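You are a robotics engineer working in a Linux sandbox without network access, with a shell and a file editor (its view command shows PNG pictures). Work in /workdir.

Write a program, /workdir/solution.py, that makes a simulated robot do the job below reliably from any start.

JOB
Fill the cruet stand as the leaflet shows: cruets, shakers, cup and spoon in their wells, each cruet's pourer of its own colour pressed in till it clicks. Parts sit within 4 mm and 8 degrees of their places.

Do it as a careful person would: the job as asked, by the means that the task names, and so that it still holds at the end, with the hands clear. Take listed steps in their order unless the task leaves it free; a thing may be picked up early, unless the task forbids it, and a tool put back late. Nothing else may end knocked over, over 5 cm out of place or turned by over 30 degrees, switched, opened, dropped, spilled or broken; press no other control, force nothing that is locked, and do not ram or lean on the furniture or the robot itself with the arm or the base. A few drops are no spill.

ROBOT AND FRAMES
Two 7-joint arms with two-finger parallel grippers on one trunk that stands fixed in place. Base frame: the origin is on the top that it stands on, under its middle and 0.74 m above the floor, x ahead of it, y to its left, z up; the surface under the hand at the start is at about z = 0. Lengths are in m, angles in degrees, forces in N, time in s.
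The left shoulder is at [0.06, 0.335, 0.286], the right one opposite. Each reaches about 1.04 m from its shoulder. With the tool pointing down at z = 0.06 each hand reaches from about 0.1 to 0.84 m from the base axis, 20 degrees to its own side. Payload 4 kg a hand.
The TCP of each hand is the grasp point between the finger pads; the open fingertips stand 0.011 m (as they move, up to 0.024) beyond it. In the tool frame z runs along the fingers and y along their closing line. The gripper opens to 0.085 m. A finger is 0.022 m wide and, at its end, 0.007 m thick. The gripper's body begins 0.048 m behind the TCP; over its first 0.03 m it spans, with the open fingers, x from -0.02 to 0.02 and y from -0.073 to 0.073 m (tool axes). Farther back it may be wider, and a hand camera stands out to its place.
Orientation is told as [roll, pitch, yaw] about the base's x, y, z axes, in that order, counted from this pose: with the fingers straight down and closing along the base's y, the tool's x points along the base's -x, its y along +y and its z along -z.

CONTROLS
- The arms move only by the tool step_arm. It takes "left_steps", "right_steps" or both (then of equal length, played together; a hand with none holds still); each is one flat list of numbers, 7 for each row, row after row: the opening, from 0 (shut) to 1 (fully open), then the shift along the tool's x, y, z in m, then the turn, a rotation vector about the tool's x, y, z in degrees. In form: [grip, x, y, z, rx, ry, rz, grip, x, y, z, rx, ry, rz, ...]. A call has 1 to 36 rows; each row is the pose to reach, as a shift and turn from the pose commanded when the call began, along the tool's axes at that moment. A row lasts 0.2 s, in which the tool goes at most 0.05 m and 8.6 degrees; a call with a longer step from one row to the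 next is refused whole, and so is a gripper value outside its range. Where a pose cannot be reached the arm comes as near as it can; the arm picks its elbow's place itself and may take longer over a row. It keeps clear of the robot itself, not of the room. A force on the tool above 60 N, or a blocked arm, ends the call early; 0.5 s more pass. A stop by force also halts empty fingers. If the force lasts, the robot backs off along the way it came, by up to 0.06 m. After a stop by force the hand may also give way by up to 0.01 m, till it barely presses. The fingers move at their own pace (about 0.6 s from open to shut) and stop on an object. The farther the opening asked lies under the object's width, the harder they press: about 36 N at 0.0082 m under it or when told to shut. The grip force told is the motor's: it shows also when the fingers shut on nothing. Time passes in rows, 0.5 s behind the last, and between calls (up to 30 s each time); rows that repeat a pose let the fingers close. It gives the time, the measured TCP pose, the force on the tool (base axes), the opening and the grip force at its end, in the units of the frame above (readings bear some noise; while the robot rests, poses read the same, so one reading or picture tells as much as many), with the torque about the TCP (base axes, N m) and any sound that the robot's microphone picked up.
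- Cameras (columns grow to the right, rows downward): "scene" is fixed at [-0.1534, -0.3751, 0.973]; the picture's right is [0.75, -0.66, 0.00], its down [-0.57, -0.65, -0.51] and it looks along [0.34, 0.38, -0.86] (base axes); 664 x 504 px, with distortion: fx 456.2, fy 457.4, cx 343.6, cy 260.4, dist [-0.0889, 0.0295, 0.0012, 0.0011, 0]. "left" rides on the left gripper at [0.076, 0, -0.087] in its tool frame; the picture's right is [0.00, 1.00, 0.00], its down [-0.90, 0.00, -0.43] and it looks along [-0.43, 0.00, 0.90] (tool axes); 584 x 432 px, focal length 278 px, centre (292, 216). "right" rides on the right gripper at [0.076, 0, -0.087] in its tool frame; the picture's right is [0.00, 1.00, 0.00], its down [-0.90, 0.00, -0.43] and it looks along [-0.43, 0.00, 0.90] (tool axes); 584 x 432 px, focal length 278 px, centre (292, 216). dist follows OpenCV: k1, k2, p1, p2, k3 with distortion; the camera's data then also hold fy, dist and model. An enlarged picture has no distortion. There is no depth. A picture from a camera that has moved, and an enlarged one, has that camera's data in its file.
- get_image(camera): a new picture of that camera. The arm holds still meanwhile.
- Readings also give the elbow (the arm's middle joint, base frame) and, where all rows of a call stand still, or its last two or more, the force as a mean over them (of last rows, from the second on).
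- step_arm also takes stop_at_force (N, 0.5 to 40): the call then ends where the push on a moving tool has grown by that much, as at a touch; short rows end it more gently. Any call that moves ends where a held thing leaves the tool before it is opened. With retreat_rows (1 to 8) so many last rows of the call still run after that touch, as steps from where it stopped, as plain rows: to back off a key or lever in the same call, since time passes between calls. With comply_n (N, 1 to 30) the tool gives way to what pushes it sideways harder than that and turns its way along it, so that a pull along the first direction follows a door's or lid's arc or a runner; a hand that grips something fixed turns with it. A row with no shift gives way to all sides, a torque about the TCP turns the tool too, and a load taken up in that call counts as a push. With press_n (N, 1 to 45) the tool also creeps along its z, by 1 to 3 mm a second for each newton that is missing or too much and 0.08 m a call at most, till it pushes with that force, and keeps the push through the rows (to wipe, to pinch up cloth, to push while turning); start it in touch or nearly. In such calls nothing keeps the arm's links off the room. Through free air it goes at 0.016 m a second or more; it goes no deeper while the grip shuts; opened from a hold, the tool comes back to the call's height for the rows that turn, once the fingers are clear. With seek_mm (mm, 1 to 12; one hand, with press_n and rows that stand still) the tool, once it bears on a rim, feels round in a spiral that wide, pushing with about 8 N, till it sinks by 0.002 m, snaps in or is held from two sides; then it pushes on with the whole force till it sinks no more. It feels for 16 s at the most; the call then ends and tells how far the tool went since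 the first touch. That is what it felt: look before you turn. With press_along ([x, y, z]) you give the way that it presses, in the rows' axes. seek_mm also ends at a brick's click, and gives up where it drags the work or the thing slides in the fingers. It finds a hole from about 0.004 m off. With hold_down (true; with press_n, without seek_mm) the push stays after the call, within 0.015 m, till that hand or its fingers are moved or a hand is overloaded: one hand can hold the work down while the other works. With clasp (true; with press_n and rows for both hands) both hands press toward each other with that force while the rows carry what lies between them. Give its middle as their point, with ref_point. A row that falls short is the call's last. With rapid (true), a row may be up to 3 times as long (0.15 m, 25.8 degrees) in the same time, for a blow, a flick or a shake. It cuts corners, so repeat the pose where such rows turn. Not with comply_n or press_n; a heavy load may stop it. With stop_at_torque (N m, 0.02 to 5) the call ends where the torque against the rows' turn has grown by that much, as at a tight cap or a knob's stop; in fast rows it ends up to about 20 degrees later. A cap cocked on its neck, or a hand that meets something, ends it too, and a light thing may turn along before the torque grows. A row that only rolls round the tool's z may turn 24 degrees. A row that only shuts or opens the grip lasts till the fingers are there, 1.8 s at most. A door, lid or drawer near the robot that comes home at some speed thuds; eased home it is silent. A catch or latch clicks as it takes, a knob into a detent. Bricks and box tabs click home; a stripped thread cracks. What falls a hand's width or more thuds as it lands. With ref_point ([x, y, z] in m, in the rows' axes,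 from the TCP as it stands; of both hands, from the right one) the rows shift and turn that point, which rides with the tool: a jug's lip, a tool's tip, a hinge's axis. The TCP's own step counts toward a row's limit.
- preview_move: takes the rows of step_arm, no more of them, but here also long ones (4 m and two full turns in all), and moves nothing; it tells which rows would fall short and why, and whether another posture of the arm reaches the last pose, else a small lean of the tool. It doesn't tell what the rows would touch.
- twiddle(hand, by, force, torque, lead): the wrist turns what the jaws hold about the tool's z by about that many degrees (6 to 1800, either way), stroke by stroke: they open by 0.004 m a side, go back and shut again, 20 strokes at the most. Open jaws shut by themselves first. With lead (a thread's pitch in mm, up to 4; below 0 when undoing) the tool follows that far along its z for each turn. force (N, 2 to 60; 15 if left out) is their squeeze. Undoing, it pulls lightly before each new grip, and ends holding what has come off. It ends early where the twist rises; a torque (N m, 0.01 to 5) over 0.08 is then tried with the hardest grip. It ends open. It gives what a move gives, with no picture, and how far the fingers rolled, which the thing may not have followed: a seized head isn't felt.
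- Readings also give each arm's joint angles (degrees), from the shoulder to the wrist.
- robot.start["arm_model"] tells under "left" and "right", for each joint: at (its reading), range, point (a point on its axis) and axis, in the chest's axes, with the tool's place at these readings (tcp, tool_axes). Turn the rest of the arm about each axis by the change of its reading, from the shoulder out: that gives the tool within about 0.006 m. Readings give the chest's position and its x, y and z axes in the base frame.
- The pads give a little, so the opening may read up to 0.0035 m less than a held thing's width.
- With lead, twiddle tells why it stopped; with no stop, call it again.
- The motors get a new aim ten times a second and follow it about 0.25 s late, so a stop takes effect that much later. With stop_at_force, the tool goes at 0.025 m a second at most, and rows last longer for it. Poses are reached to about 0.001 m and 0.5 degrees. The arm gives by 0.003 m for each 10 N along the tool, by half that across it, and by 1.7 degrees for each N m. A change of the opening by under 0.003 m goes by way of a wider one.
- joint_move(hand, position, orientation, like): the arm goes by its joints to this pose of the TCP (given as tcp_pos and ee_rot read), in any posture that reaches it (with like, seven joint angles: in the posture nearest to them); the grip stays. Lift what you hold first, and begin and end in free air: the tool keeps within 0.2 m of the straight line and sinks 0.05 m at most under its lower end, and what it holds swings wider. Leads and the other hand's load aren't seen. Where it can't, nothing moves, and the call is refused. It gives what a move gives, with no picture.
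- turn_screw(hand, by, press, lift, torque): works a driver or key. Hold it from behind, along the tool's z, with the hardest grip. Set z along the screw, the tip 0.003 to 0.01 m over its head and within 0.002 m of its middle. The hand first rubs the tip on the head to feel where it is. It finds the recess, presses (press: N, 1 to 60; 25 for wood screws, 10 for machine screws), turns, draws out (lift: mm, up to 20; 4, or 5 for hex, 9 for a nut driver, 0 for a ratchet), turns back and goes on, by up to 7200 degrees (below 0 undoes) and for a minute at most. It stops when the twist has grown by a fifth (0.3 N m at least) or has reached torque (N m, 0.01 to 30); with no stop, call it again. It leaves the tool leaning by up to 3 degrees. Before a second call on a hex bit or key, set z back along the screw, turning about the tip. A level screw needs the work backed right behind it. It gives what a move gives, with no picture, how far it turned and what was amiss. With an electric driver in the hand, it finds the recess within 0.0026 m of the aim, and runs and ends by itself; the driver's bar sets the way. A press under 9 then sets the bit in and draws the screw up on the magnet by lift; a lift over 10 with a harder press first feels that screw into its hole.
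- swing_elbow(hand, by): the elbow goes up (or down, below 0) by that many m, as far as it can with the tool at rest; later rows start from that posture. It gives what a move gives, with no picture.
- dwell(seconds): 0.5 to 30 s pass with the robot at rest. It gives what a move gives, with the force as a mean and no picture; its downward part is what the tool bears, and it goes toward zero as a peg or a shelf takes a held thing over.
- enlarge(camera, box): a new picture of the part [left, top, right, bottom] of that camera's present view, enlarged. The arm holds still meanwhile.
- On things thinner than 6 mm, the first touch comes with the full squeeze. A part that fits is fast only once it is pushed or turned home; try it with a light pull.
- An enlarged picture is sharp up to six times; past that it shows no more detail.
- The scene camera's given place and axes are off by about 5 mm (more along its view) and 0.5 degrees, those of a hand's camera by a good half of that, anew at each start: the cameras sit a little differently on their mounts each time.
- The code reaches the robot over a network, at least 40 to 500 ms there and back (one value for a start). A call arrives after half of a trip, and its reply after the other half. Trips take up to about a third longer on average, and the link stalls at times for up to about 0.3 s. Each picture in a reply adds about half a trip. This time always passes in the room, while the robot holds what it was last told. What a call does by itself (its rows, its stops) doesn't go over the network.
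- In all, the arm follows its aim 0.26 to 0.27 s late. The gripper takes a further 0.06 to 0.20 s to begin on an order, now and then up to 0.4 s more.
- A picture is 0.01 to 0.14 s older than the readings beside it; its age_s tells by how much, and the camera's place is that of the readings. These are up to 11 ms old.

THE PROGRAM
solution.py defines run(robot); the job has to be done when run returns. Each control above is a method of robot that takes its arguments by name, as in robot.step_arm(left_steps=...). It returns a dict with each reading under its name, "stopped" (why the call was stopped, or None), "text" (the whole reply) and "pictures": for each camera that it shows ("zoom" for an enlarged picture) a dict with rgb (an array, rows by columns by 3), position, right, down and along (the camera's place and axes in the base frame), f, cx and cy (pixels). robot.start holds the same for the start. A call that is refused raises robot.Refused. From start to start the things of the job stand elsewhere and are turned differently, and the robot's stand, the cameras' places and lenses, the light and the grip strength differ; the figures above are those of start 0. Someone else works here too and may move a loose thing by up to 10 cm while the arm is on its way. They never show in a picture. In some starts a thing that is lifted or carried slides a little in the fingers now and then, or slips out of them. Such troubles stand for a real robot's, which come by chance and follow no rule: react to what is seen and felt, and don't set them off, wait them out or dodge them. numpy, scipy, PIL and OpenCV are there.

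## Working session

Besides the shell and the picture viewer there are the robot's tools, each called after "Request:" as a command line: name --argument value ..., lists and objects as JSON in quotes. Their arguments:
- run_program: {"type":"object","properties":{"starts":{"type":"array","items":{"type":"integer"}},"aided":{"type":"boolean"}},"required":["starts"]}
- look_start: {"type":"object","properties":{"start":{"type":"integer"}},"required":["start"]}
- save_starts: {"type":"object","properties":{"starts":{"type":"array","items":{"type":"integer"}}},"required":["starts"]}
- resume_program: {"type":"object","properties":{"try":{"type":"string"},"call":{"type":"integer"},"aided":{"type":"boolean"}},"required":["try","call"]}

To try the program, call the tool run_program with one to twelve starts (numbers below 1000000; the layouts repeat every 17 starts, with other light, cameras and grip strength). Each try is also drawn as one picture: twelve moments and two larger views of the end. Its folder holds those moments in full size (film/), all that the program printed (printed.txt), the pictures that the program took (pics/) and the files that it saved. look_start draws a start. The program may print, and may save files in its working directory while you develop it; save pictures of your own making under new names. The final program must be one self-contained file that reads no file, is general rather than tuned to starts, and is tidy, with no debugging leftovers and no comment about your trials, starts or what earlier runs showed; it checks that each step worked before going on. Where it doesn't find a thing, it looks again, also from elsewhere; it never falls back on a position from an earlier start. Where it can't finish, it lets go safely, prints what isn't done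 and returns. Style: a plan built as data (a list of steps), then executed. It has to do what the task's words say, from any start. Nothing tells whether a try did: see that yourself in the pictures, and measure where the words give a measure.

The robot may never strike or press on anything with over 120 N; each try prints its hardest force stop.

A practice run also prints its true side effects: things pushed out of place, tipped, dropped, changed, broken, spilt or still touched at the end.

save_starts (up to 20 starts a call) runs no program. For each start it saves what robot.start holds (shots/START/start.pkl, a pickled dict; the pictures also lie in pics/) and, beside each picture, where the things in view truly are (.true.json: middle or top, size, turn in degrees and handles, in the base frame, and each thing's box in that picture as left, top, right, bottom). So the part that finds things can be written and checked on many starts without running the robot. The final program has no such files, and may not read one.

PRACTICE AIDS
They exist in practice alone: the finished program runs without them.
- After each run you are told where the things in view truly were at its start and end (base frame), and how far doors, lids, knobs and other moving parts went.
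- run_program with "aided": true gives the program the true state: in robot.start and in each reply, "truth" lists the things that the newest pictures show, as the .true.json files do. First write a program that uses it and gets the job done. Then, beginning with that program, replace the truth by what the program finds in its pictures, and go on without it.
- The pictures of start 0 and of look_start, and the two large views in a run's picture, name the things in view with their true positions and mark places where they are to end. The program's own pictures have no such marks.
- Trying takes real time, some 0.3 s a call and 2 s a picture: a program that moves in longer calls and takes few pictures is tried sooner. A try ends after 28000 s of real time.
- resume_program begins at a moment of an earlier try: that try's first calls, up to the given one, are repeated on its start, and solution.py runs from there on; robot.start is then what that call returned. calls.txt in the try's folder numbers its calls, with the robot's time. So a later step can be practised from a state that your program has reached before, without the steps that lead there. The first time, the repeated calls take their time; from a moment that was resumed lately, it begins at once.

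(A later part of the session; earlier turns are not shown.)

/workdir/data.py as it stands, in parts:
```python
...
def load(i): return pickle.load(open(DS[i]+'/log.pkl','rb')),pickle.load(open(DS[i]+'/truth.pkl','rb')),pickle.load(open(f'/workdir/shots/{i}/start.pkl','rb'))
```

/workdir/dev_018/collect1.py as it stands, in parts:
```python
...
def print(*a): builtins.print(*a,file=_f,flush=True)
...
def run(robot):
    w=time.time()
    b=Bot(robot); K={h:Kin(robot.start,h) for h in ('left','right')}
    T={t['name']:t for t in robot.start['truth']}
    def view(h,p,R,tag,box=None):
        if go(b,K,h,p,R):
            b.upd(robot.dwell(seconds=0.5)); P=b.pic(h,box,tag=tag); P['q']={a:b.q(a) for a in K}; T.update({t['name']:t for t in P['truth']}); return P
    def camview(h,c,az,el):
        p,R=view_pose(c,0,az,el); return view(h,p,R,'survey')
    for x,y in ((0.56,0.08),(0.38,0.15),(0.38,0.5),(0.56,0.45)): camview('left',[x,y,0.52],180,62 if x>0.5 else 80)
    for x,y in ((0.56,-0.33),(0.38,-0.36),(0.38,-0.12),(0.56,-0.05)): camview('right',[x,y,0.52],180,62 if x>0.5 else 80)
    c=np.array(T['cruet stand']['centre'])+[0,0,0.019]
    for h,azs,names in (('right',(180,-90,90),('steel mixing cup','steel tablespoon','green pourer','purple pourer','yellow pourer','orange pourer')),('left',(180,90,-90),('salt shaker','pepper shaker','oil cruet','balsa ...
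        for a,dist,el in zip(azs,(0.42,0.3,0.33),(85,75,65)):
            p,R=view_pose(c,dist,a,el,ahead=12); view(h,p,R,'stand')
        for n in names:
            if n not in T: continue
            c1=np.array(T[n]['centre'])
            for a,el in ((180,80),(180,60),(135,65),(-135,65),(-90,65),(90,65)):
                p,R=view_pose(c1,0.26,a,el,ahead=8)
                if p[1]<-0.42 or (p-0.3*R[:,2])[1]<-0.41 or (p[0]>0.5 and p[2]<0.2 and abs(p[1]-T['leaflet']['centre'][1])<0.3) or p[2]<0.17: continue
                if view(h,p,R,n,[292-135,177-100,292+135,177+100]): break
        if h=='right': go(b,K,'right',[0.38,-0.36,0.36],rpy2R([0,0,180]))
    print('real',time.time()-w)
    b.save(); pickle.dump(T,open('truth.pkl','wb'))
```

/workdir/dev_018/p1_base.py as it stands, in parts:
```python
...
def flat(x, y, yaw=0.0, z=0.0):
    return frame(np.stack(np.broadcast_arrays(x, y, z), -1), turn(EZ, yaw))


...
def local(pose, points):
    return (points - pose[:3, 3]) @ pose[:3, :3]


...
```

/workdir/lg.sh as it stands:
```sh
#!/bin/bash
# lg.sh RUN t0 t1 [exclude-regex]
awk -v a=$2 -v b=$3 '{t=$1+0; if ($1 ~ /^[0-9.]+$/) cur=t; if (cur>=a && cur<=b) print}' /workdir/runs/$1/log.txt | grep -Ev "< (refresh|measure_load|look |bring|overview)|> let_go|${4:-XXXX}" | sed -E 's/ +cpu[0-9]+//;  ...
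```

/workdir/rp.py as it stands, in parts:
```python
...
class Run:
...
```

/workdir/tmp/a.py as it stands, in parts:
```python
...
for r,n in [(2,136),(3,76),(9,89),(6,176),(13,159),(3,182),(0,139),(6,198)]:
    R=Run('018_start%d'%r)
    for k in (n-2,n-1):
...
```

```bash
cd /workdir && cat runs/018_start12/printed.txt | head -30; W=170 ./lg.sh 018_start12 0 2500 "support|call |polish|labelled|< way|choose_place|close_on|> look|> lower|> grip|find_label|> put" | head -150
```

```text
318s the syrup cruet slipped out of the fingers
solution.py:1899: UserWarning: Gimbal lock detected. Setting third angle to zero since it is not possible to uniquely determine all angles.
  arm.travel(hover, place.posture)
1794s no room to put the spoon
l, mates) = self.look(name), self.seat_of(name)
                           ~~~~~~~~~^^^^^^
  File "solution.py", line 2154, in outer
    r = inner(self, *a, **k)
  File "solution.py", line 1759, in look
    self.search([name], self.overview(), phantoms[1:])
    ~~~~~~~~~~~^^^^^^^^^^^^^^^^^^^^^^^^^^^^^^^^^^^^^^^
  File "solution.py", line 2157, in outer
    more = after(self, r, *a) if after else ""
           ~~~~~^^^^^^^^^^^^^
TypeError: <lambda>() takes 4 positional arguments but 5 were given

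truth: ['oil cruet 0mm t0 y-6', 'lemon cruet 369mm t0 y141', 'syrup cruet 1mm t0 y11', 'yellow pourer 195mm t0 y-153', 'spoon 61mm t119 y-172'] cpu 163 views 229
 0.0 > survey [oil cruet..spoon]
 0.0 > overview
 60.1 find_furniture [v0..v7] [0.51,stand@[323. -39. 19.] err[6.7 3.3 0. ] tilt 0/0 yaw -90/-90.0]
 60.1 find_furniture [v0..v7] [0.35,drying board@[355. -371. 18.] err[7.1 3.5 0. ] tilt 0/0 yaw -100/-100.0]
 60.1 find_furniture [v0..v7] [0.31,bamboo board@[368. 241. 6.] err[6.8 4.3 0. ] tilt 0/0 yaw 180/-90.0]
 60.1 find_furniture [v0..v7] [0.34,leaflet@[617. -29. 132.] err[6.8 2. -0.5] tilt 0/0 yaw -89/-89.0]
 60.1 > calibrate [v0..v7]
 110.9 find_furniture [v0..v13] [0.35,stand@[323. -39. 19.] err[6.9 3.1 0. ] tilt 0/0 yaw -90/-90.0]
 110.9 calibrated [v0..v13] stand@[316. -42. 19.] err[-0. 0.2 0. ] tilt 0/0 yaw -90/-90.0
 110.9 find_furniture [v0..v13] [0.46,drying board@[348. -373. 18.] err[-0.1 1. 0. ] tilt 0/0 yaw -100/-100.0]
 110.9 find_furniture [v0..v13] [0.44,bamboo board@[361. 238. 6.] err[-0. 0.8 -0. ] tilt 0/0 yaw 179/-90.0]
 110.9 find_furniture [v0..v13] [0.40,leaflet@[610. -32. 132.] err[-0.1 -1.1 -0.5] tilt 0/0 yaw -89/-89.0]
 110.9 > search [oil cruet..spoon] [v0..v13]
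 110.9 find_part [v0..v13] [0.48,oil cruet@[570. 293. 20.] err[0.2 0.3 -1.8] tilt 90/90 yaw -95/85.0]
 110.9 find_part [v0..v13] [0.45,balsamic cruet@[182. 251. 59.] err[-0.6 0.5 0. ] tilt 0/0 yaw 0/123.0]
 110.9 find_part [v0..v13] [0.53,lemon cruet@[448. 228. 71.] err[-0.1 0.1 0. ] tilt 0/0 yaw -0/100.0]
 110.9 find_part [v0..v13] [0.53,syrup cruet@[270. 213. 71.] err[-0.3 0.5 0. ] tilt 0/0 yaw 0/104.0]
 110.9 find_part [v0..v13] [0.33,green pourer@[324. -451. 41.] err[-0.2 -0.3 0. ] tilt 0/0 yaw 120/-155.0]
 110.9 find_part [v0..v13] [0.55,purple pourer@[467. -35. 29.] err[0.2 0.2 0. ] tilt 0/0 yaw 0/-131.0]
 110.9 find_part [v0..v13] [0.52,yellow pourer@[211. -132. 29.] err[0.2 0.1 0. ] tilt 0/0 yaw 90/110.0]
 110.9 find_part [v0..v13] [0.41,orange pourer@[445. -253. 29.] err[0.2 -0.3 0. ] tilt 0/0 yaw -0/-97.0]
 110.9 find_part [v0..v13] [0.44,salt shaker@[238. 428. 34.] err[-0.4 0.5 -0.5] tilt 0/0 yaw 30/45.0]
 110.9 find_part [v0..v13] [0.33,pepper shaker@[239. 326. 46.] err[-1. 0.3 -0.5] tilt 0/0 yaw 0/-132.0]
 110.9 find_part [v0..v13] [0.43,cup@[441. -345. 40.] err[0.2 -0.7 0. ] tilt 0/0 yaw -0/83.0]
 110.9 find_part [v0..v13] [0.49,spoon@[401. -98. 41.] err[1.3 0.2 1.6] tilt 17/107 yaw 63/61.0]
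 110.9 < search = None 
 oil cruet@[570. 293. 20.] err[0.2 0.3 -1.8] tilt 90/90 yaw -95/85.0
 balsamic cruet@[182. 251. 59.] err[-0.6 0.5 0. ] tilt 0/0 yaw 0/123.0
 lemon cruet@[448. 228. 71.] err[-0.1 0.1 0. ] tilt 0/0 yaw -0/100.0
 syrup cruet@[270. 213. 71.] err[-0.3 0.5 0. ] tilt 0/0 yaw 0/104.0
 green pourer@[324. -451. 41.] err[-0.2 -0.3 0. ] tilt 0/0 yaw 120/-155.0
 purple pourer@[467. -35. 29.] err[0.2 0.2 0. ] tilt 0/0 yaw 0/-131.0
 yellow pourer@[211. -132. 29.] err[0.2 0.1 0. ] tilt 0/0 yaw 90/110.0
 orange pourer@[445. -253. 29.] err[0.2 -0.3 0. ] tilt 0/0 yaw -0/-97.0
 salt shaker@[238. 428. 34.] err[-0.4 0.5 -0.5] tilt 0/0 yaw 30/45.0
 pepper shaker@[239. 326. 46.] err[-1. 0.3 -0.5] tilt 0/0 yaw 0/-132.0
 cup@[441. -345. 40.] err[0.2 -0.7 0. ] tilt 0/0 yaw -0/83.0
 spoon@[401. -98. 41.] err[1.3 0.2 1.6] tilt 17/107 yaw 63/61.0
 110.9 > make_room [oil cruet..spoon]
 110.9 > seat .
 110.9 > bring oil cruet True
 173.3 > bring balsamic cruet True
 215.9 < search = [.,.,.,.,.,.]
 220.3 REFUSED joint_move it found no way there; nothing moved [-17. 9. -78. 87. 12. 69. 36.] from [array([-45., -17., -100., 77., -8., 74., -2.])]
 234.5 load v26 best 0.52 moved [0.1 -0.4 -1.4] 0.3deg w26.8 balsamic cruet@[358. -9. 122.] err[-0.8 -1. -1. ] tilt 0/0 yaw -90/-91.0 
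 234.5 < check_stand [v26] = None
 243.2 < lower = True
 248.0 < put = True
 248.0 < sitting balsamic cruet = balsamic cruet@[358. -9. 73.] err[-0.2 0.3 -0.4] tilt 0/0 yaw -90/-91.0
 248.0 > bring lemon cruet True
 271.3 > bring syrup cruet True
 318.3 PRINT the syrup cruet slipped out of the fingers
 318.3 > free_hands
 321.1 > bring syrup cruet False
 377.3 load v48 best 0.57 moved [1.7 0.7 -0. ] 0.5deg w26.2 syrup cruet@[359. -142. 123.] err[0.4 0. -0.4] tilt 0/0 yaw -90/-86.0 
 377.3 < check_stand [v48] = None
 386.1 < lower = True
 390.9 < put = True
 390.9 < sitting syrup cruet = syrup cruet@[359. -143. 73.] err[-0. -0.1 -0.3] tilt 0/0 yaw -90/-86.0
 390.9 > bring oil cruet False
 470.0 load v59 best 0.48 moved [-0.8 -2.4 -1.4] 4.4deg w43.4 oil cruet@[359. 297. 120.] err[0.1 0.5 -0.5] tilt 5/5 yaw 45/40.0 
 476.8 < lower = True
 481.4 < put = False
 481.4 > bring oil cruet False
 537.5 load v68 best 0.44 moved [-0. 0.6 -1.1] 0.3deg w26.5 oil cruet@[358. 59. 122.] err[0.3 0.6 -1.3] tilt 1/0 yaw -90/-93.0 
 537.5 < check_stand [v68] = None
 546.3 < lower = True
 551.1 < put = True
 551.1 < sitting oil cruet = oil cruet@[358. 58. 73.] err[-0.5 -0.2 -0.4] tilt 1/0 yaw -90/-93.0
 551.1 > bring lemon cruet False
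 608.5 load v79 best 0.49 moved [0.2 0.5 -0.1] 1.0deg w26.7 lemon cruet@[380. 220. 121.] err[0. 0.5 0.1] tilt 1/1 yaw 45/50.0 
 615.2 < lower = True
 620.0 < put = False
 620.0 > bring lemon cruet False
 678.9 load v89 best 0.48 moved [-0.3 0.8 0. ] 0.7deg w26.6 lemon cruet@[380. 221. 121.] err[-0.4 0.4 -0.2] tilt 0/0 yaw 45/46.0 
 685.9 < lower = True
 691.0 < put = False
 691.0 > bring lemon cruet False
 748.9 load v99 best 0.49 moved [0.1 0.6 -0.5] 0.7deg w26.7 lemon cruet@[380. 220. 121.] err[0.4 0.4 -0.4] tilt 1/1 yaw 45/45.0 
 756.2 < lower = True
 760.9 < put = False
 760.9 > bring lemon cruet False
 819.0 load v109 best 0.50 moved [-0.4 0.9 -1. ] 0.3deg w27.1 lemon cruet@[380. 221. 120.] err[0.6 0.9 -0.9] tilt 1/0 yaw 45/47.0 
 826.0 < lower = True
 830.6 < put = False
 830.6 > bring lemon cruet False
 887.3 load v119 best 0.50 moved [0.4 0.3 0.7] 1.1deg w26.7 lemon cruet@[380. 220. 122.] err[-0.6 0.4 0.8] tilt 1/1 yaw 45/46.0 
 894.2 < lower = True
 899.0 < put = False
 899.0 > bring lemon cruet False
 956.1 load v129 best 0.47 moved [-0.1 0.7 -0.4] 0.6deg w26.7 lemon cruet@[380. 221. 121.] err[-0.5 0.1 -0.2] tilt 1/1 yaw 45/45.0 
 963.1 < lower = True
 967.9 < put = False
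 967.9 > face_labels .
 967.9 > read_labels [oil cruet,balsamic cruet,syrup cruet]
 991.6 < check_stand [v130,v131,v132,v133] = None
 991.6 < sitting oil cruet = oil cruet@[359. 58. 72.] err[0.2 -0.3 -0.6] tilt 0/0 yaw -90/-93.0
 991.6 < sitting balsamic cruet = balsamic cruet@[358. -9. 72.] err[-0.1 0.3 -0.7] tilt 0/0 yaw -90/-91.0
 991.6 < sitting syrup cruet = syrup cruet@[359. -144. 73.] err[-0.2 -0.5 0.1] tilt 0/0 yaw -90/-86.0
 991.6 < read_labels = None oil -3.3/-3 bal -0.1/-1 syr 4.0/4
 991.6 > seat .
 991.6 > bring green pourer True
1044.4 load v141 best 0.43 moved [0.9 -0.9 -0.9] 1.0deg w26.5 green pourer@[360. 57. 196.] err[1.1 -1.1 -0.5] tilt 1/0 yaw -93/-8.0 
1044.4 < check_stand [v141] = None
1052.8 < lower = True
1057.4 < put = True
1057.4 < sitting green pourer = green pourer@[359. 58. 147.] err[0.2 -0.4 0.3] tilt 1/0 yaw -93/-8.0
1057.4 > bring purple pourer True
1110.3 load v151 best 0.39 moved [-0.1 -0.1 -0.1] 0.7deg w26.4 purple pourer@[359. -9. 196.] err[-0.2 -0.6 -0. ] tilt 1/1 yaw -45/-176.0 
1110.3 < check_stand [v151] = None
1118.4 < lower = True
1123.2 < put = True
1123.2 < sitting purple pourer = purple pourer@[358. -9. 148.] err[0.7 0.5 0.7] tilt 1/0 yaw -45/-176.0
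1123.2 > bring orange pourer False
1177.2 load v161 best 0.37 moved [-0.3 -0. -1. ] 0.3deg w26.1 orange pourer@[358. -144. 196.] err[0.2 0.4 -0.7] tilt 1/1 yaw -71/-168.0 
1177.2 < check_stand [v161] = None
1185.7 < lower = True
1190.5 < put = True
1190.5 < sitting orange pourer = orange pourer@[359. -143. 148.] err[-0.5 0.2 0.5] tilt 0/0 yaw -71/-168.0
1190.5 > seat [salt shaker,pepper shaker]
1190.5 > bring salt shaker True
1261.3 load v171 best 0.37 moved [0.3 0.1 0.5] 1.0deg w34.7 salt shaker@[286. -78. 99.] err[0.1 0.2 1.2] tilt 1/0 yaw 90/104.0 
1261.3 < check_stand [v171] = None
1269.7 < lower = True
1274.3 < put = True
1274.3 < sitting salt shaker = salt shaker@[285. -78. 50.] err[0. 0.1 0.5] tilt 0/0 yaw 90/105.0
1274.3 > bring pepper shaker False
1336.4 load v181 best 0.42 moved [0. 0.1 -1.3] 0.7deg w34.8 pepper shaker@[286. -141. 97.] err[-0.6 0.5 -0.1] tilt 1/2 yaw 135/0.0 
1336.4 < check_stand [v181] = None
1362.9 < lower = True
1367.5 < put = True
1367.5 < sitting pepper shaker = pepper shaker@[285. -141. 50.] err[-0. -0.2 0.5] tilt 0/0 yaw 139/3.0
1367.5 > seat [cup]
1367.5 > bring cup False
1427.1 load v191 best 0.15 moved [-0.1 -0. -1.1] 0.9deg w57.2 cup@[279. 52. 91.] err[-0.5 0.2 0.2] tilt 1/0 yaw 60/144.0 
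1427.1 < check_stand [v191] = None
1436.0 < lower = True
1440.8 < put = True
1440.8 < sitting cup = cup@[279. 52. 42.] err[-0.3 0.2 0.5] tilt 1/0 yaw 59/143.0
1440.8 > seat [spoon]
1440.8 > bring spoon False
1501.0 > hand_over right
1506.3 REFUSED joint_move it found no way there; nothing moved [-9. 55. -18. 133. -90. 96. 7.] from [array([22., 37., 7., 115., -52., 82., -18.])]
1508.1 REFUSED joint_move it found no way there; nothing moved [-9. 63. -16. 131. -88. 96. 13.] from [array([6., 50., -5., 123., -70., 88., -3.])]
1508.1 < search = [.,.,.]
1508.1 REFUSED joint_move it found no way there; nothing moved [-9. 63. -16. 131. -88. 96. 13.] from [array([6., 50., -5., 123., -70., 88., -3.])]
1508.1 < search = [.,.,.]
1517.8 load v201 best 0.28 moved [-0.1 1.5 -0.8] 0.2deg w14.0 spoon@[360. 8. 314.] err[-0.2 1.3 -0.1] tilt 90/0 yaw 0/3.0 
1520.6 < search = [.,.,.,.]
1550.4 < hand_over = left
```

```bash
cd /workdir && W=200 ./lg.sh 018_start12 551 700 "call " | head -50; echo ......; W=200 ./lg.sh 018_start12 1440 1800 "XXX" | head -120
```

```text
 551.1 < put = True
 551.1 support oil cruet@[358. 58. 73.] err[-0.5 -0.2 -0.4] tilt 1/0 yaw -90/-93.0 [v69,v70] 0.48
 551.1 < sitting oil cruet = oil cruet@[358. 58. 73.] err[-0.5 -0.2 -0.4] tilt 1/0 yaw -90/-93.0
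 551.1 > bring lemon cruet False
 551.1 > look lemon cruet
 565.8 polish [v71,v72,v73,v74] [0.55,lemon cruet@[447. 228. 71.] err[-0.5 -0.3 0. ] tilt 0/0 yaw 100/100.0]
 565.8 labelled [v71,v72,v73,v74] [lemon cruet@[447. 228. 71.] err[-0.5 -0.3 0. ] tilt 0/0 yaw 94/100.0,-0.00]
 570.3 labelled [v71..v75] [lemon cruet@[447. 228. 71.] err[-0.5 -0.3 0. ] tilt 0/0 yaw 99/100.0,0.96]
 570.3 < find_label lemon cruet@[447. 228. 71.] err[-0.5 -0.3 0. ] tilt 0/0 yaw 100/100.0 = lemon cruet@[447. 228. 71.] err[-0.5 -0.3 0. ] tilt 0/0 yaw 99/100.0
 570.3 < way lemon cruet@[447. 228. 71.] err[-0.5 -0.3 0. ] tilt 0/0 yaw 99/100.0 = Pick(left c39.6 slant0 w26 z127 rest[380. 220. 12.])
 570.3 > grip lemon cruet@[447. 228. 71.] err[-0.5 -0.3 0. ] tilt 0/0 yaw 99/100.0 Pick(left c39.6 slant0 w26 z127 rest[380. 220. 12.]) [v71,v72,v73,v74]
 584.7 support lemon cruet@[448. 228. 71.] err[-0.4 -0.5 -0.2] tilt 1/0 yaw 99/100.0 [v76] 0.52
 584.7 support lemon cruet@[448. 228. 71.] err[-0.4 -0.5 -0.2] tilt 1/0 yaw 99/100.0 [v71,v72,v73,v74] 0.55
 594.1 < close_on left = None
 597.2 > put left P[380. 220. 12.]
 597.2 < choose_place left = [Place(c0.6 [380. 220. 12.] yaw45),[]]
 608.5 load v79 best 0.49 moved [0.2 0.5 -0.1] 1.0deg w26.7 lemon cruet@[380. 220. 121.] err[0. 0.5 0.1] tilt 1/1 yaw 45/50.0 
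 608.5 > lower left P[380. 220. 12.] 0
 615.2 < lower = True
 620.0 < put = False
 620.0 > bring lemon cruet False
 620.0 > look lemon cruet
 635.0 polish [v80,v81,v82,v83] [0.51,lemon cruet@[378. 220. 71.] err[0.1 0.4 0. ] tilt 0/0 yaw 45/50.0]
 635.0 labelled [v80,v81,v82,v83] [lemon cruet@[378. 220. 71.] err[0.1 0.4 0. ] tilt 0/0 yaw 50/50.0,0.30]
 640.7 labelled [v80..v84] [lemon cruet@[378. 220. 71.] err[0.1 0.4 0. ] tilt 0/0 yaw 50/50.0,0.30]
 643.9 labelled [v80..v85] [lemon cruet@[378. 220. 71.] err[0.1 0.4 0. ] tilt 0/0 yaw 49/50.0,0.47]
 643.9 < find_label lemon cruet@[378. 220. 71.] err[0.1 0.4 0. ] tilt 0/0 yaw 45/50.0 = lemon cruet@[378. 220. 71.] err[0.1 0.4 0. ] tilt 0/0 yaw 49/50.0
 643.9 < way lemon cruet@[378. 220. 71.] err[0.1 0.4 0. ] tilt 0/0 yaw 49/50.0 = Pick(left c44.8 slant0 w26 z127 rest[380. 220. 12.])
 643.9 > grip lemon cruet@[378. 220. 71.] err[0.1 0.4 0. ] tilt 0/0 yaw 49/50.0 Pick(left c44.8 slant0 w26 z127 rest[380. 220. 12.]) [v80,v81,v82,v83]
 656.4 support lemon cruet@[378. 220. 71.] err[0. 0.3 -0.2] tilt 0/0 yaw 49/50.0 [v86] 0.45
 656.4 support lemon cruet@[378. 220. 71.] err[0. 0.3 -0.2] tilt 0/0 yaw 49/50.0 [v80,v81,v82,v83] 0.55
 665.8 < close_on left = None
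 668.9 > put left P[380. 220. 12.]
 668.9 < choose_place left = [Place(c0.1 [380. 220. 12.] yaw45),[]]
 678.9 load v89 best 0.48 moved [-0.3 0.8 0. ] 0.7deg w26.6 lemon cruet@[380. 221. 121.] err[-0.4 0.4 -0.2] tilt 0/0 yaw 45/46.0 
 678.9 > lower left P[380. 220. 12.] 0
 685.9 < lower = True
 691.0 < put = False
 691.0 > bring lemon cruet False
 691.0 > look lemon cruet
......
1440.8 < put = True
1440.8 support cup@[279. 52. 42.] err[-0.3 0.2 0.5] tilt 1/0 yaw 59/143.0 [v192,v193] 0.46
1440.8 < sitting cup = cup@[279. 52. 42.] err[-0.3 0.2 0.5] tilt 1/0 yaw 59/143.0
1440.8 > seat [spoon]
1440.8 > bring spoon False
1440.8 > look spoon
1457.2 polish [v194,v195,v196,v197] [0.42,spoon@[400. -97. 39.] err[-0.4 -0. 0.2] tilt 17/107 yaw 64/63.0]
1457.2 < way spoon@[400. -97. 39.] err[-0.4 -0. 0.2] tilt 17/107 yaw 64/63.0 = Pick(right c15.4 slant110 w14 z37 restRELAY)
1457.2 > grip spoon@[400. -97. 39.] err[-0.4 -0. 0.2] tilt 17/107 yaw 64/63.0 Pick(right c15.4 slant110 w14 z37 restRELAY) [v194,v195,v196,v197]
1484.8 support spoon@[400. -97. 39.] err[-0.3 0.1 0.5] tilt 17/107 yaw 64/63.0 [v198] 0.50
1484.8 support spoon@[400. -97. 39.] err[-0.3 0.1 0.5] tilt 17/107 yaw 64/63.0 [v194,v195,v196,v197] 0.47
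1491.9 call 923 {f5} [416.7 -106.4 77.3] F [-1.2, 0.1, -0.7] w25.9 
1495.6 call 924 {f2.5} [414.3 -106.1 70.8] F [0.4, 0.1, 0.7] w25.9 
1497.9 < close_on right = None
1501.0 call 927 {f15} [414. -106. 119.] F [-0.1, 0.4, -0.7] w14.0 
1501.0 > hand_over right
1506.3 REFUSED joint_move it found no way there; nothing moved [-9. 55. -18. 133. -90. 96. 7.] from [array([22., 37., 7., 115., -52., 82., -18.])]
1508.1 REFUSED joint_move it found no way there; nothing moved [-9. 63. -16. 131. -88. 96. 13.] from [array([6., 50., -5., 123., -70., 88., -3.])]
1508.1 < search = [.,.,.]
1508.1 REFUSED joint_move it found no way there; nothing moved [-9. 63. -16. 131. -88. 96. 13.] from [array([6., 50., -5., 123., -70., 88., -3.])]
1508.1 < search = [.,.,.]
1517.8 load v201 best 0.28 moved [-0.1 1.5 -0.8] 0.2deg w14.0 spoon@[360. 8. 314.] err[-0.2 1.3 -0.1] tilt 90/0 yaw 0/3.0 
1520.6 < search = [.,.,.,.]
1536.0 call 949 {f5} [358.6 2.8 372.2] F [0.6, -0.3, 0.3] w57.0 
1538.7 < close_on left = None
1550.4 < hand_over = left
1550.4 > put left None
1550.4 < choose_place left = [Place(c1.1 [285. -16. 14.] yaw-90),[stand]]
1563.3 load v204 best 0.36 moved [0.1 -0. -1.3] 0.1deg w44.4 spoon@[293. -15. 128.] err[0.6 -1.4 -1.1] tilt 90/0 yaw -90/-81.0 
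1563.3 support stand@[315. -42. 19.] err[-13.1 68.1 -0. ] tilt 0/0 yaw -90/-97.0 [v204] 0.10
1573.0 find_furniture [v205,v206] [0.20,stand@[328. -110. 19.] err[0.2 -0.2 0. ] tilt 0/0 yaw -97/-97.0]
1573.0 support stand@[320. -40. 19.] err[-8.3 70.1 -0. ] tilt 0/0 yaw -90/-97.0 [v205,v206] 0.07
1573.0 < check_stand [v204] = None
1573.0 < choose_place left = [Place(c0.6 [302. -81. 14.] yaw-97),[stand]]
1587.4 load v209 best 0.27 moved [-0.9 0.2 2.3] 2.0deg w43.4 spoon@[307. -81. 131.] err[-2.7 -6.4 -1.7] tilt 88/8 yaw -97/-82.0 
1587.4 support stand@[328. -110. 19.] err[0.1 -0.3 -0. ] tilt 0/0 yaw -97/-97.0 [v209] 0.39
1587.4 < check_stand [v209] = None
1587.4 > lower left P[301. -81. 14.] 0.02
1598.4 call 993 {f2.5} [301. -81.3 160.2] F [-0.3, -0.2, 0.1] w39.1 STOP touch
1599.7 call 994 {f15} [302.1 -81.3 163. ] F [-0.3, 0.6, 0.2] w39.1 
1604.9 call 998 {f2.5} [302.6 -82. 160.5] F [0.0, 0.0, 0.0] w39.1 STOP touch
1606.2 call 999 {f15} [302.6 -81. 162.3] F [-0.3, -0.8, -0.6] w39.1 
1612.9 call 1003 {f2.5} [300.8 -81.6 160.4] F [0.3, -0.4, 0.7] w39.1 STOP touch
1614.2 call 1004 {f15} [300.8 -81.6 163.3] F [1.0, -0.4, 0.5] w39.1 
1619.5 call 1008 {f2.5} [304.9 -81.6 160.2] F [0.4, 0.3, 0.5] w39.1 STOP touch
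1620.8 call 1009 {f15} [304.7 -81.4 163.3] F [-0.4, -0.4, -0.8] w39.1 
1627.0 call 1013 {f2.5} [298.5 -80.5 160.5] F [0.1, 0.0, 0.5] w39.1 STOP touch
1628.3 call 1014 {f15} [299.3 -80.8 162.3] F [0.2, -0.6, -0.2] w39.1 
1634.2 call 1018 {f2.5} [301. -82.9 160. ] F [-0.3, 0.2, 1.0] w39.1 STOP touch
1635.5 call 1019 {f15} [300.9 -82.7 163.1] F [-0.8, 0.0, 0.9] w39.1 
1642.2 call 1023 {f2.5} [301.8 -78.9 160.1] F [0.4, -0.3, -0.6] w39.1 STOP touch
1643.4 call 1024 {f15} [301.9 -77.9 163. ] F [-0.1, -0.2, 0.4] w39.1 
1649.7 call 1028 {f2.5} [303.3 -83.6 159.9] F [-0.1, 0.1, 0.6] w39.1 STOP touch
1650.9 call 1029 {f15} [303.2 -83.3 163.3] F [0.4, -0.1, -0.6] w39.1 
1657.7 call 1033 {f2.5} [303.1 -80. 160. ] F [-0.2, 0.2, 1.1] w39.1 STOP touch
1659.0 call 1034 {f15} [303.2 -79. 162.7] F [0.4, -0.4, 0.1] w39.1 
1665.3 call 1038 {f2.5} [301.3 -83.2 159.8] F [0.8, 0.5, 1.4] w38.9 STOP touch
1666.6 call 1039 {f15} [301.3 -83.8 163.1] F [-0.6, 0.1, 0.3] w38.9 
1672.7 call 1043 {f2.5} [299.4 -79.4 160. ] F [-0.4, 0.4, 1.0] w38.9 STOP touch
1674.0 call 1044 {f15} [299.4 -79.5 163. ] F [0.6, 0.3, -0.6] w38.9 
1674.0 < lower = False
1676.2 call 1045 {f15} [299.6 -79.7 187.7] F [0.2, -0.3, 0.7] w38.9 
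1676.2 < choose_place left = [Place(c0.4 [301. -81. 14.] yaw-97),[stand]]
1689.3 load v212 best 0.22 moved [-7.7 0.9 -2.6] 3.6deg w38.9 spoon@[300. -81. 126.] err[-7.6 -10.7 -4.7] tilt 86/15 yaw -97/-65.0 
1689.3 support stand@[328. -110. 19.] err[0.5 -0.1 -0. ] tilt 0/0 yaw -97/-97.0 [v212] 0.43
1689.3 < check_stand [v212] = None
1689.3 > lower left P[302. -81. 14.] 0.02
1701.7 call 1063 {f2.5} [305.9 -81.9 158.4] F [-0.5, 0.2, 1.1] w38.9 STOP touch
1702.9 call 1064 {f15} [305.9 -81.9 161.3] F [-0.3, 0.8, 0.0] w38.9 
1710.6 call 1068 {f2.5} [307.6 -82.1 158.5] F [0.1, -0.1, 0.9] w38.9 STOP touch
1711.9 call 1069 {f15} [307.8 -81.4 161.2] F [-0.5, 0.2, -0.5] w38.9 
1719.5 call 1073 {f2.5} [304.2 -81.7 158.1] F [0.2, -0.2, 0.7] w38.9 STOP touch
1720.7 call 1074 {f15} [304.1 -81.6 161.3] F [-1.0, 0.5, -0.5] w38.9 
1728.2 call 1078 {f2.5} [308.7 -82. 158.3] F [0.8, -0.4, 0.9] w38.9 STOP touch
1729.4 call 1079 {f15} [308.9 -81.6 161.3] F [-0.4, -0.5, -0.3] w38.9 
1736.8 call 1083 {f2.5} [302.2 -81.3 158.1] F [-0.9, 1.0, -0.3] w38.9 STOP touch
1738.1 call 1084 {f15} [302.2 -80.6 161. ] F [-1.0, 1.2, -0.1] w38.9 
1745.5 call 1088 {f2.5} [305.9 -83.1 157.9] F [0.0, 0.2, -0.1] w38.9 STOP touch
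1746.8 call 1089 {f15} [306.2 -84.2 160.7] F [-0.2, 0.0, 0.3] w38.9 
1754.8 call 1093 {f2.5} [306.4 -79.3 157.8] F [0.3, 0.4, 1.2] w38.9 STOP touch
1756.0 call 1094 {f15} [305.5 -79.1 160.6] F [0.3, 0.5, -0.2] w38.9 
1763.8 call 1098 {f2.5} [305.9 -83.3 157.8] F [0.5, 0.1, 0.0] w38.9 STOP touch
1765.1 call 1099 {f15} [305.9 -83. 160.4] F [-0.5, 0.4, 0.7] w38.9 
1773.1 call 1103 {f2.5} [307.9 -79.5 158. ] F [0.0, -0.8, 0.0] w38.9 STOP touch
1774.3 call 1104 {f15} [307.7 -79.9 160.4] F [-0.5, -0.1, -0.3] w38.9 
1781.9 call 1108 {f2.5} [303.5 -81. 157.8] F [0.0, 0.1, 0.6] w38.9 STOP touch
1783.2 call 1109 {f15} [303.6 -81.1 160.6] F [0.9, 0.5, -0.1] w38.9 
1790.8 call 1113 {f2.5} [304.5 -80.3 157.8] F [0.6, -0.2, 0.1] w38.9 STOP touch
1792.1 call 1114 {f15} [304.2 -81.2 160.9] F [-0.3, 0.1, -0.3] w38.9 
1792.1 < lower = False
1794.3 call 1115 {f15} [304.5 -81.2 185.7] F [-0.9, -1.0, -0.1] w38.9 
1794.3 PRINT no room to put the spoon
1794.3 > free_hands
1794.3 > put left None
1794.3 > put left None
1794.3 > put left None
1797.9 call 1116 {f4} [305.3 -80.7 157. ] F [-0.5, 0.7, 0.1] w38.9 STOP touch
```

```bash
cd /workdir && cat > t28.py <<'E'
from rp import *
for s in (0,1,2,3,4,6,7,9,13):
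    R=Run('018_start%d'%s); out=[]; last=None
    for r in R.recs:
        t=r['truth'].get('steel tablespoon'); st=r['truth'].get('cruet stand')
        if not t or not st: continue
        P=flat(*st['centre'][:2],st['yaw']); c=local(P,np.array(t['centre']))*1e3
        if abs(c[0]+26)<8 and abs(c[1]+22)<12 and c[2]<84:
            k=(round(c[0],1),round(c[1],1),round(c[2],1),t['tilt'])
            out.append('%.0fs%s%s'%(r['clock'],'H' if 'spoon' in str(r['loads']) else '',k))
    print(s,' '.join(out).replace('np.float64','').replace('(','').replace(')',''))
E
python t28.py; python - <<'E'
import json
d=json.load(open('/workdir/shots/0/pics/000_scene.true.json')) if __import__('os').path.exists('/workdir/shots/0/pics/000_scene.true.json') else None
print([t for t in (d if isinstance(d,list) else d.get('things',d)) if 'spoon' in str(t)] if d else __import__('os').listdir('/workdir/shots/0/pics'))
E
```

```text
0 1133s-27.0, -19.4, 80.0, 5 1133s-27.0, -19.4, 80.0, 5 1137s-27.0, -19.4, 80.0, 5 1137s-27.0, -19.4, 80.0, 5 1146s-27.0, -19.4, 80.0, 5 1146s-27.0, -19.4, 80.0, 5 1160s-27.0, -19.4, 80.0, 5 1160s-27.0, -19.4, 80.0, 5 1170s-27.0, -19.4, 80.0, 5 1174s-27.0, -19.4, 80.0, 5 1181s-27.0, -19.4, 80.0, 5 1185s-27.0, -19.4, 80.0, 5 1200s-27.0, -19.4, 80.0, 5 1204s-27.0, -19.4, 80.0, 5 1209s-27.0, -19.4, 80.0, 5 1213s-27.0, -19.4, 80.0, 5 1213s-27.0, -19.4, 80.0, 5
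1 1830s-25.6, -18.1, 80.0, 5 1830s-25.6, -18.1, 80.0, 5 1850s-25.6, -18.1, 80.0, 5 1850s-25.6, -18.1, 80.0, 5 1858s-25.6, -18.1, 80.0, 5 1858s-25.6, -18.1, 80.0, 5 1866s-25.6, -18.1, 80.0, 5 1866s-25.6, -18.1, 80.0, 5 1873s-25.6, -18.1, 80.0, 5
2 1614s-27.3, -18.5, 80.0, 5 1614s-27.3, -18.5, 80.0, 5 1631s-27.3, -18.5, 80.0, 5 1631s-27.3, -18.5, 80.0, 5 1639s-27.3, -18.5, 80.0, 5 1639s-27.3, -18.5, 80.0, 5 1645s-27.3, -18.5, 80.0, 5 1645s-27.3, -18.5, 80.0, 5 1650s-27.3, -18.5, 80.0, 5 1650s-27.3, -18.5, 80.0, 5 1656s-27.3, -18.5, 80.0, 5 1656s-27.3, -18.5, 80.0, 5 1666s-27.3, -18.5, 80.0, 5 1685s-27.3, -18.5, 80.0, 5 1690s-27.3, -18.5, 80.0, 5 1690s-27.3, -18.5, 80.0, 5 1695s-27.3, -18.5, 80.0, 5 1695s-27.3, -18.5, 80.0, 5 1702s-27.3, -18.5, 80.0, 5 1702s-27.3, -18.5, 80.0, 5 1716s-27.3, -18.5, 80.0, 5
3 1910s-26.3, -18.2, 80.0, 5 1910s-26.3, -18.2, 80.0, 5 1930s-26.3, -18.2, 80.0, 5 1930s-26.3, -18.2, 80.0, 5 1934s-26.3, -18.2, 80.0, 5 1934s-26.3, -18.2, 80.0, 5 1957s-26.3, -18.2, 80.0, 5
4 1789s-26.0, -19.0, 80.0, 5 1789s-26.0, -19.0, 80.0, 5 1810s-26.0, -19.0, 80.0, 5 1810s-26.0, -19.0, 80.0, 5 1823s-26.0, -19.0, 80.0, 5 1823s-26.0, -19.0, 80.0, 5 1830s-26.0, -19.0, 80.0, 5 1830s-26.0, -19.0, 80.0, 5 1833s-26.0, -19.0, 80.0, 5 1837s-26.0, -19.0, 80.0, 5 1842s-26.0, -19.0, 80.0, 5
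6 1453s-25.8, -18.8, 80.0, 5 1453s-25.8, -18.8, 80.0, 5 1460s-25.8, -18.8, 80.0, 5 1460s-25.8, -18.8, 80.0, 5 1468s-25.8, -18.8, 80.0, 5 1468s-25.8, -18.8, 80.0, 5 1479s-25.8, -18.8, 80.0, 5 1479s-25.8, -18.8, 80.0, 5 1490s-25.8, -18.8, 80.0, 5 1497s-25.8, -18.8, 80.0, 5 1503s-25.8, -18.8, 80.0, 5 1508s-25.8, -18.8, 80.0, 5 1520s-25.8, -18.8, 80.0, 5 1524s-25.8, -18.8, 80.0, 5 1529s-25.8, -18.8, 80.0, 5 1532s-25.8, -18.8, 80.0, 5 1532s-25.8, -18.8, 80.0, 5
7 1435s-27.0, -21.0, 81.0, 1 1435s-27.0, -21.0, 81.0, 1 1449s-27.0, -21.0, 81.0, 1 1449s-27.0, -21.0, 81.0, 1 1454s-27.0, -21.0, 81.0, 1 1454s-27.0, -21.0, 81.0, 1 1462s-27.0, -21.0, 81.0, 1 1462s-27.0, -21.0, 81.0, 1 1470s-27.0, -21.0, 81.0, 1
9 1324s-26.7, -18.5, 80.0, 5 1324s-26.7, -18.5, 80.0, 5 1341s-26.7, -18.5, 80.0, 5 1341s-26.7, -18.5, 80.0, 5 1347s-26.7, -18.5, 80.0, 5 1347s-26.7, -18.5, 80.0, 5 1356s-26.7, -18.5, 80.0, 5 1356s-26.7, -18.5, 80.0, 5 1358s-26.7, -18.5, 80.0, 5 1363s-26.7, -18.5, 80.0, 5 1370s-26.7, -18.5, 80.0, 5
13 1444s-25.8, -17.8, 80.0, 5 1444s-25.8, -17.8, 80.0, 5 1470s-25.8, -17.8, 80.0, 5 1470s-25.8, -17.8, 80.0, 5 1477s-25.8, -17.8, 80.0, 5 1477s-25.8, -17.8, 80.0, 5 1491s-25.8, -17.8, 80.0, 5 1491s-25.8, -17.8, 80.0, 5 1496s-25.8, -17.8, 80.0, 5
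[{'name': 'steel tablespoon', 'centre': [0.288, -0.117, 0.024], 'size': [0.045, 0.018, 0.133], 'yaw': 104.0, 'tilt': 93, 'foot_top_z': [0.009, 0.04], 'box': [390, 267, 426, 313]}]
```

View /workdir/start0/pics/000_scene.png

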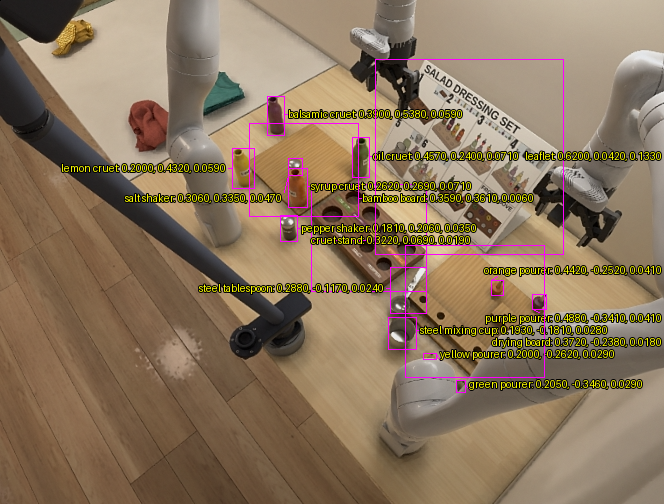

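```bash
cd /workdir && sed -n 1,118p dev/p3_arm.py; grep -h "STOP\|stopped on" runs/018_start{2,7}/log.txt | grep -v "STOP touch" | cut -c1-260 | head -20
```

```text
# ---------------------------------------------------------------- the robot's own body
# A capsule is a row of two end points and a radius.

HANDS = ("left", "right")
DOWN = np.diag([-1.0, 1.0, -1.0])
FULL_OPENING = 85 * MM
TRUNK = np.array([(0, 0, 10, 0, 0, 40, 52), (50, -6, 102, -95, -6, 102, 22), (50, 6, 102, -95, 6, 102, 22),
                  (0, 0, 110, -190, 0, 800, 20)]) * MM


def other(hand):
    return HANDS[hand == "left"]


def fingertip(width):
    """How far the fingertips stand beyond the TCP at this opening."""
    return np.sqrt((57.15 * MM) ** 2 - (width / 2 - 6 * MM) ** 2) - 33.15 * MM


def finger_capsules(width):
    h, t = width / 2 / MM, fingertip(width) / MM
    bend_y, bend_z = np.interp(h, [0, 42.5], [56, 62]), np.interp(h, [0, 42.5], [-60, -88])
    one = np.array(
        [(x, h + 3.5, t - 3, x, h + 3.5, t - 36, 3.5) for x in (-8, 0, 8)]
        + [(x, h + 7, t - 14, x, h + 9, t - 38, 6) for x in (-5.5, 5.5)]
        + [(x, h + 9, t - 45, x, 13, -72, 8) for x in (-11, 11)]
        + [(0, h + 12, t - 44, 0, h + 22, t - 50, 11), (0, h + 22, t - 50, 0, bend_y, bend_z, 11),
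           (0, bend_y, bend_z, 0, 31, -88, 11)])
    return np.vstack([one, one * [1, -1, 1, 1, -1, 1, 1]]) * MM


PALM = np.array([(0, -24, -68, 0, 24, -68, 21), (0, -24, -88, 0, 24, -88, 23), (0, 0, -120, 0, 0, -150, 42),
                 (-41, 0, -92, -41, 0, -105, 20)]) * MM
CAMERA_BODY = np.array([(81, 0, -97, 50, 0, -120, 22), (56, -28, -150, 56, 28, -150, 27)]) * MM
BULK = np.array([(0, -50, -70, 0, 50, -70, 28), (0, 0, 0, 0, 0, -150, 40), (75, 0, -100, 50, 0, -150, 38)]) * MM


def placed(pose, capsules):
    return np.hstack([carry(pose, capsules[:, :3]), carry(pose, capsules[:, 3:6]), capsules[:, 6:]])


def beads(capsules):
    """Spheres (rows of a centre and a radius) that fill capsules."""
    rows = []
    for capsule in capsules:
        a, b, radius = capsule[:3], capsule[3:6], capsule[6]
        count = int(np.ceil(norm(b - a) / max(radius, 7 * MM))) + 1
        rows.append(np.column_stack([np.linspace(a, b, count), np.full(count, radius)]))
    return np.vstack(rows)


def hand_capsules(width):
    return np.vstack([finger_capsules(width), PALM, CAMERA_BODY])


def hand_beads(width):
    """The gripper as spheres, with a margin on its body."""
    return np.vstack([beads(finger_capsules(width)), beads(np.vstack([PALM, CAMERA_BODY])) + [0, 0, 0, 5 * MM]])


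class Kinematics:
    """One arm's joints, with the wrist always bent the same way; every method takes many postures at once."""
    LINK_RADII = np.array([52, 56, 50, 46]) * MM

    def __init__(self, start, hand):
        model = start["arm_model"][hand]
        chest = frame(start["chest position"], np.transpose(start["chest axes"]))
        self.rest, self.limits = np.array(model["at"]), np.array(model["range"])
        self.limits[5, 0] = 6
        self.points = carry(chest, np.array(model["point"]))
        self.axes = unit(model["axis"]) @ chest[:3, :3].T
        self.tool = chest @ frame(model["tcp"], np.transpose(model["tool_axes"]))
        points, axes, self.upright = self.forward(np.zeros(7))
        self.signs = np.sign(axes @ (EY + EZ))
        self.shoulder = np.append(points[0, :2], points[1, 2])
        self.upper, self.fore, self.hand = np.diff([*points[1::2, 2], self.upright[2, 3]])

    def forward(self, q):
        """Points on the joints' axes, these axes, and the tool's pose."""
        a, skews = np.radians(q - self.rest)[..., None, None], np.moveaxis(SKEW @ self.axes.T, -1, 0)
        spins = np.eye(3) + np.sin(a) * skews + (1 - np.cos(a)) * (skews @ skews)
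        moves = frame(self.points - (spins @ self.points[..., None])[..., 0], spins)
        for i in range(1, 7):
            moves[..., i, :, :] = moves[..., i - 1, :, :] @ moves[..., i, :, :]
        points, axes = ((moves[..., :3, :3] @ v[..., None])[..., 0] for v in (self.points, self.axes))
        return points + moves[..., :3, 3], axes, moves[..., 6, :, :] @ self.tool

    def skeleton(self, q):
        """Foot, shoulder, elbow, wrist and flange, and the tool's pose."""
        points, _, tool = self.forward(q)
        fixed = np.broadcast_to([self.shoulder * [1, 1, 0], self.shoulder], q.shape[:-1] + (2, 3))
        flange = carry(tool, np.array([[0, 0, -0.16]]))
        return np.concatenate([fixed, points[..., 3:6:2, :], flange], -2), tool

    def capsules(self, q):
        joints = self.skeleton(q)[0]
        return np.column_stack([joints[:-1], joints[1:], self.LINK_RADII])

    def follow(self, q, goal, rounds=3):
        """The postures that the arm slides into on its way from q to nearby tool poses."""
        for _ in range(rounds):
            points, axes, tool = self.forward(q)
            rates = np.concatenate([np.cross(axes, tool[..., None, :3, 3] - points), axes], -1)
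            error = np.concatenate([goal[..., :3, 3] - tool[..., :3, 3],
                                    np.cross(tool[..., :3, :3], goal[..., :3, :3], axis=-2).sum(-1) / 2], -1)
            pull = np.linalg.solve(np.swapaxes(rates, -1, -2) @ rates + 1e-5 * np.eye(6), error[..., None])
            q = q + np.degrees(rates @ pull)[..., 0]
        return q

    def slack(self, q):
        """Degrees left to the nearest joint limit."""
        return np.minimum(q - self.limits[:, 0], self.limits[:, 1] - q).min(-1)

    def may_reach(self, goal):
        span = norm(goal[..., :3, 3] - self.hand * goal[..., :3, 2] - self.shoulder)
        return (span > 0.25) & (span < self.upper + self.fore - 0.012)
 326.2     call 170 step_arm {'press_n': 8, 'seek_mm': 5} [374.3  85.2 140.6] F [-0.7, -0.6, 0.3] w26.5  STOP stopped in row 3 (right hand): it sank and bears again, or is held from two sides; the commanded pose is now the measured one
1114.4    call 649 joint_move {} [ 494.9 -104.5  430.1] F [0.3, 0.3, 0.4] w35.5  STOP stopped (right hand): the arm was blocked; the commanded pose is now the measured one
1115.7  PRINT the right arm stopped on its way: stopped (right hand): the arm was blocked; the commanded pose is now the measured one
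1117.1    call 651 joint_move {} [ 494.1 -129.   446.8] F [-0.8, -0.3, 0.5] w35.9  STOP stopped (right hand): the arm was blocked; the commanded pose is now the measured one
1119.8    call 653 joint_move {} [ 492.3 -131.9  448.7] F [0.2, -0.1, 0.7] w35.9  STOP stopped (right hand): the arm was blocked (upper arm on something outside); the commanded pose is now the measured one
1122.3    call 655 joint_move {} [ 490.9 -133.7  450.3] F [-0.4, -0.1, -0.4] w35.9  STOP stopped (right hand): the arm was blocked (upper arm on something outside); the commanded pose is now the measured one
1135.8    call 662 joint_move {} [ 488.7 -135.8  452.2] F [-0.8, 0.3, -0.1] w35.9  STOP stopped (right hand): the arm was blocked; the commanded pose is now the measured one
1137.2  PRINT the right arm stopped on its way: stopped (right hand): the arm was blocked; the commanded pose is now the measured one
1138.5    call 664 joint_move {} [ 487.4 -139.   454.3] F [0.0, 1.0, 0.7] w35.9  STOP stopped (right hand): the arm was blocked; the commanded pose is now the measured one
1139.8  PRINT the right arm stopped on its way: stopped (right hand): the arm was blocked; the commanded pose is now the measured one
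1141.1    call 666 joint_move {} [ 486.3 -144.9  458.5] F [0.1, 0.7, 0.8] w35.9  STOP stopped (right hand): the arm was blocked (upper arm on something outside); the commanded pose is now the measured one
1142.4  PRINT the right arm stopped on its way: stopped (right hand): the arm was blocked (upper arm on something outside); the commanded pose is now the measured one
1143.8    call 668 joint_move {} [ 483.8 -152.8  463.7] F [-0.1, -0.3, 0.2] w35.9  STOP stopped (right hand): the arm was blocked; the commanded pose is now the measured one
1145.2  PRINT the right arm stopped on its way: stopped (right hand): the arm was blocked; the commanded pose is now the measured one
1146.6    call 670 joint_move {} [ 482.1 -154.8  464.6] F [0.1, -0.2, 0.4] w35.9  STOP stopped (right hand): the arm was blocked; the commanded pose is now the measured one
1147.9  PRINT the right arm stopped on its way: stopped (right hand): the arm was blocked; the commanded pose is now the measured one
1149.1    call 672 joint_move {} [ 482.  -158.6  466.6] F [-0.6, -0.9, 0.5] w35.9  STOP stopped (right hand): the arm was blocked; the commanded pose is now the measured one
1150.4  PRINT the right arm stopped on its way: stopped (right hand): the arm was blocked; the commanded pose is now the measured one
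1222.2    call 694 joint_move {} [ 305.3 -409.9  101.6] F [0.2, -0.2, 0.8] w25.5  STOP stopped (right hand): the arm was blocked; the commanded pose is now the measured one
1223.5  PRINT the right arm stopped on its way: stopped (right hand): the arm was blocked; the commanded pose is now the measured one
```

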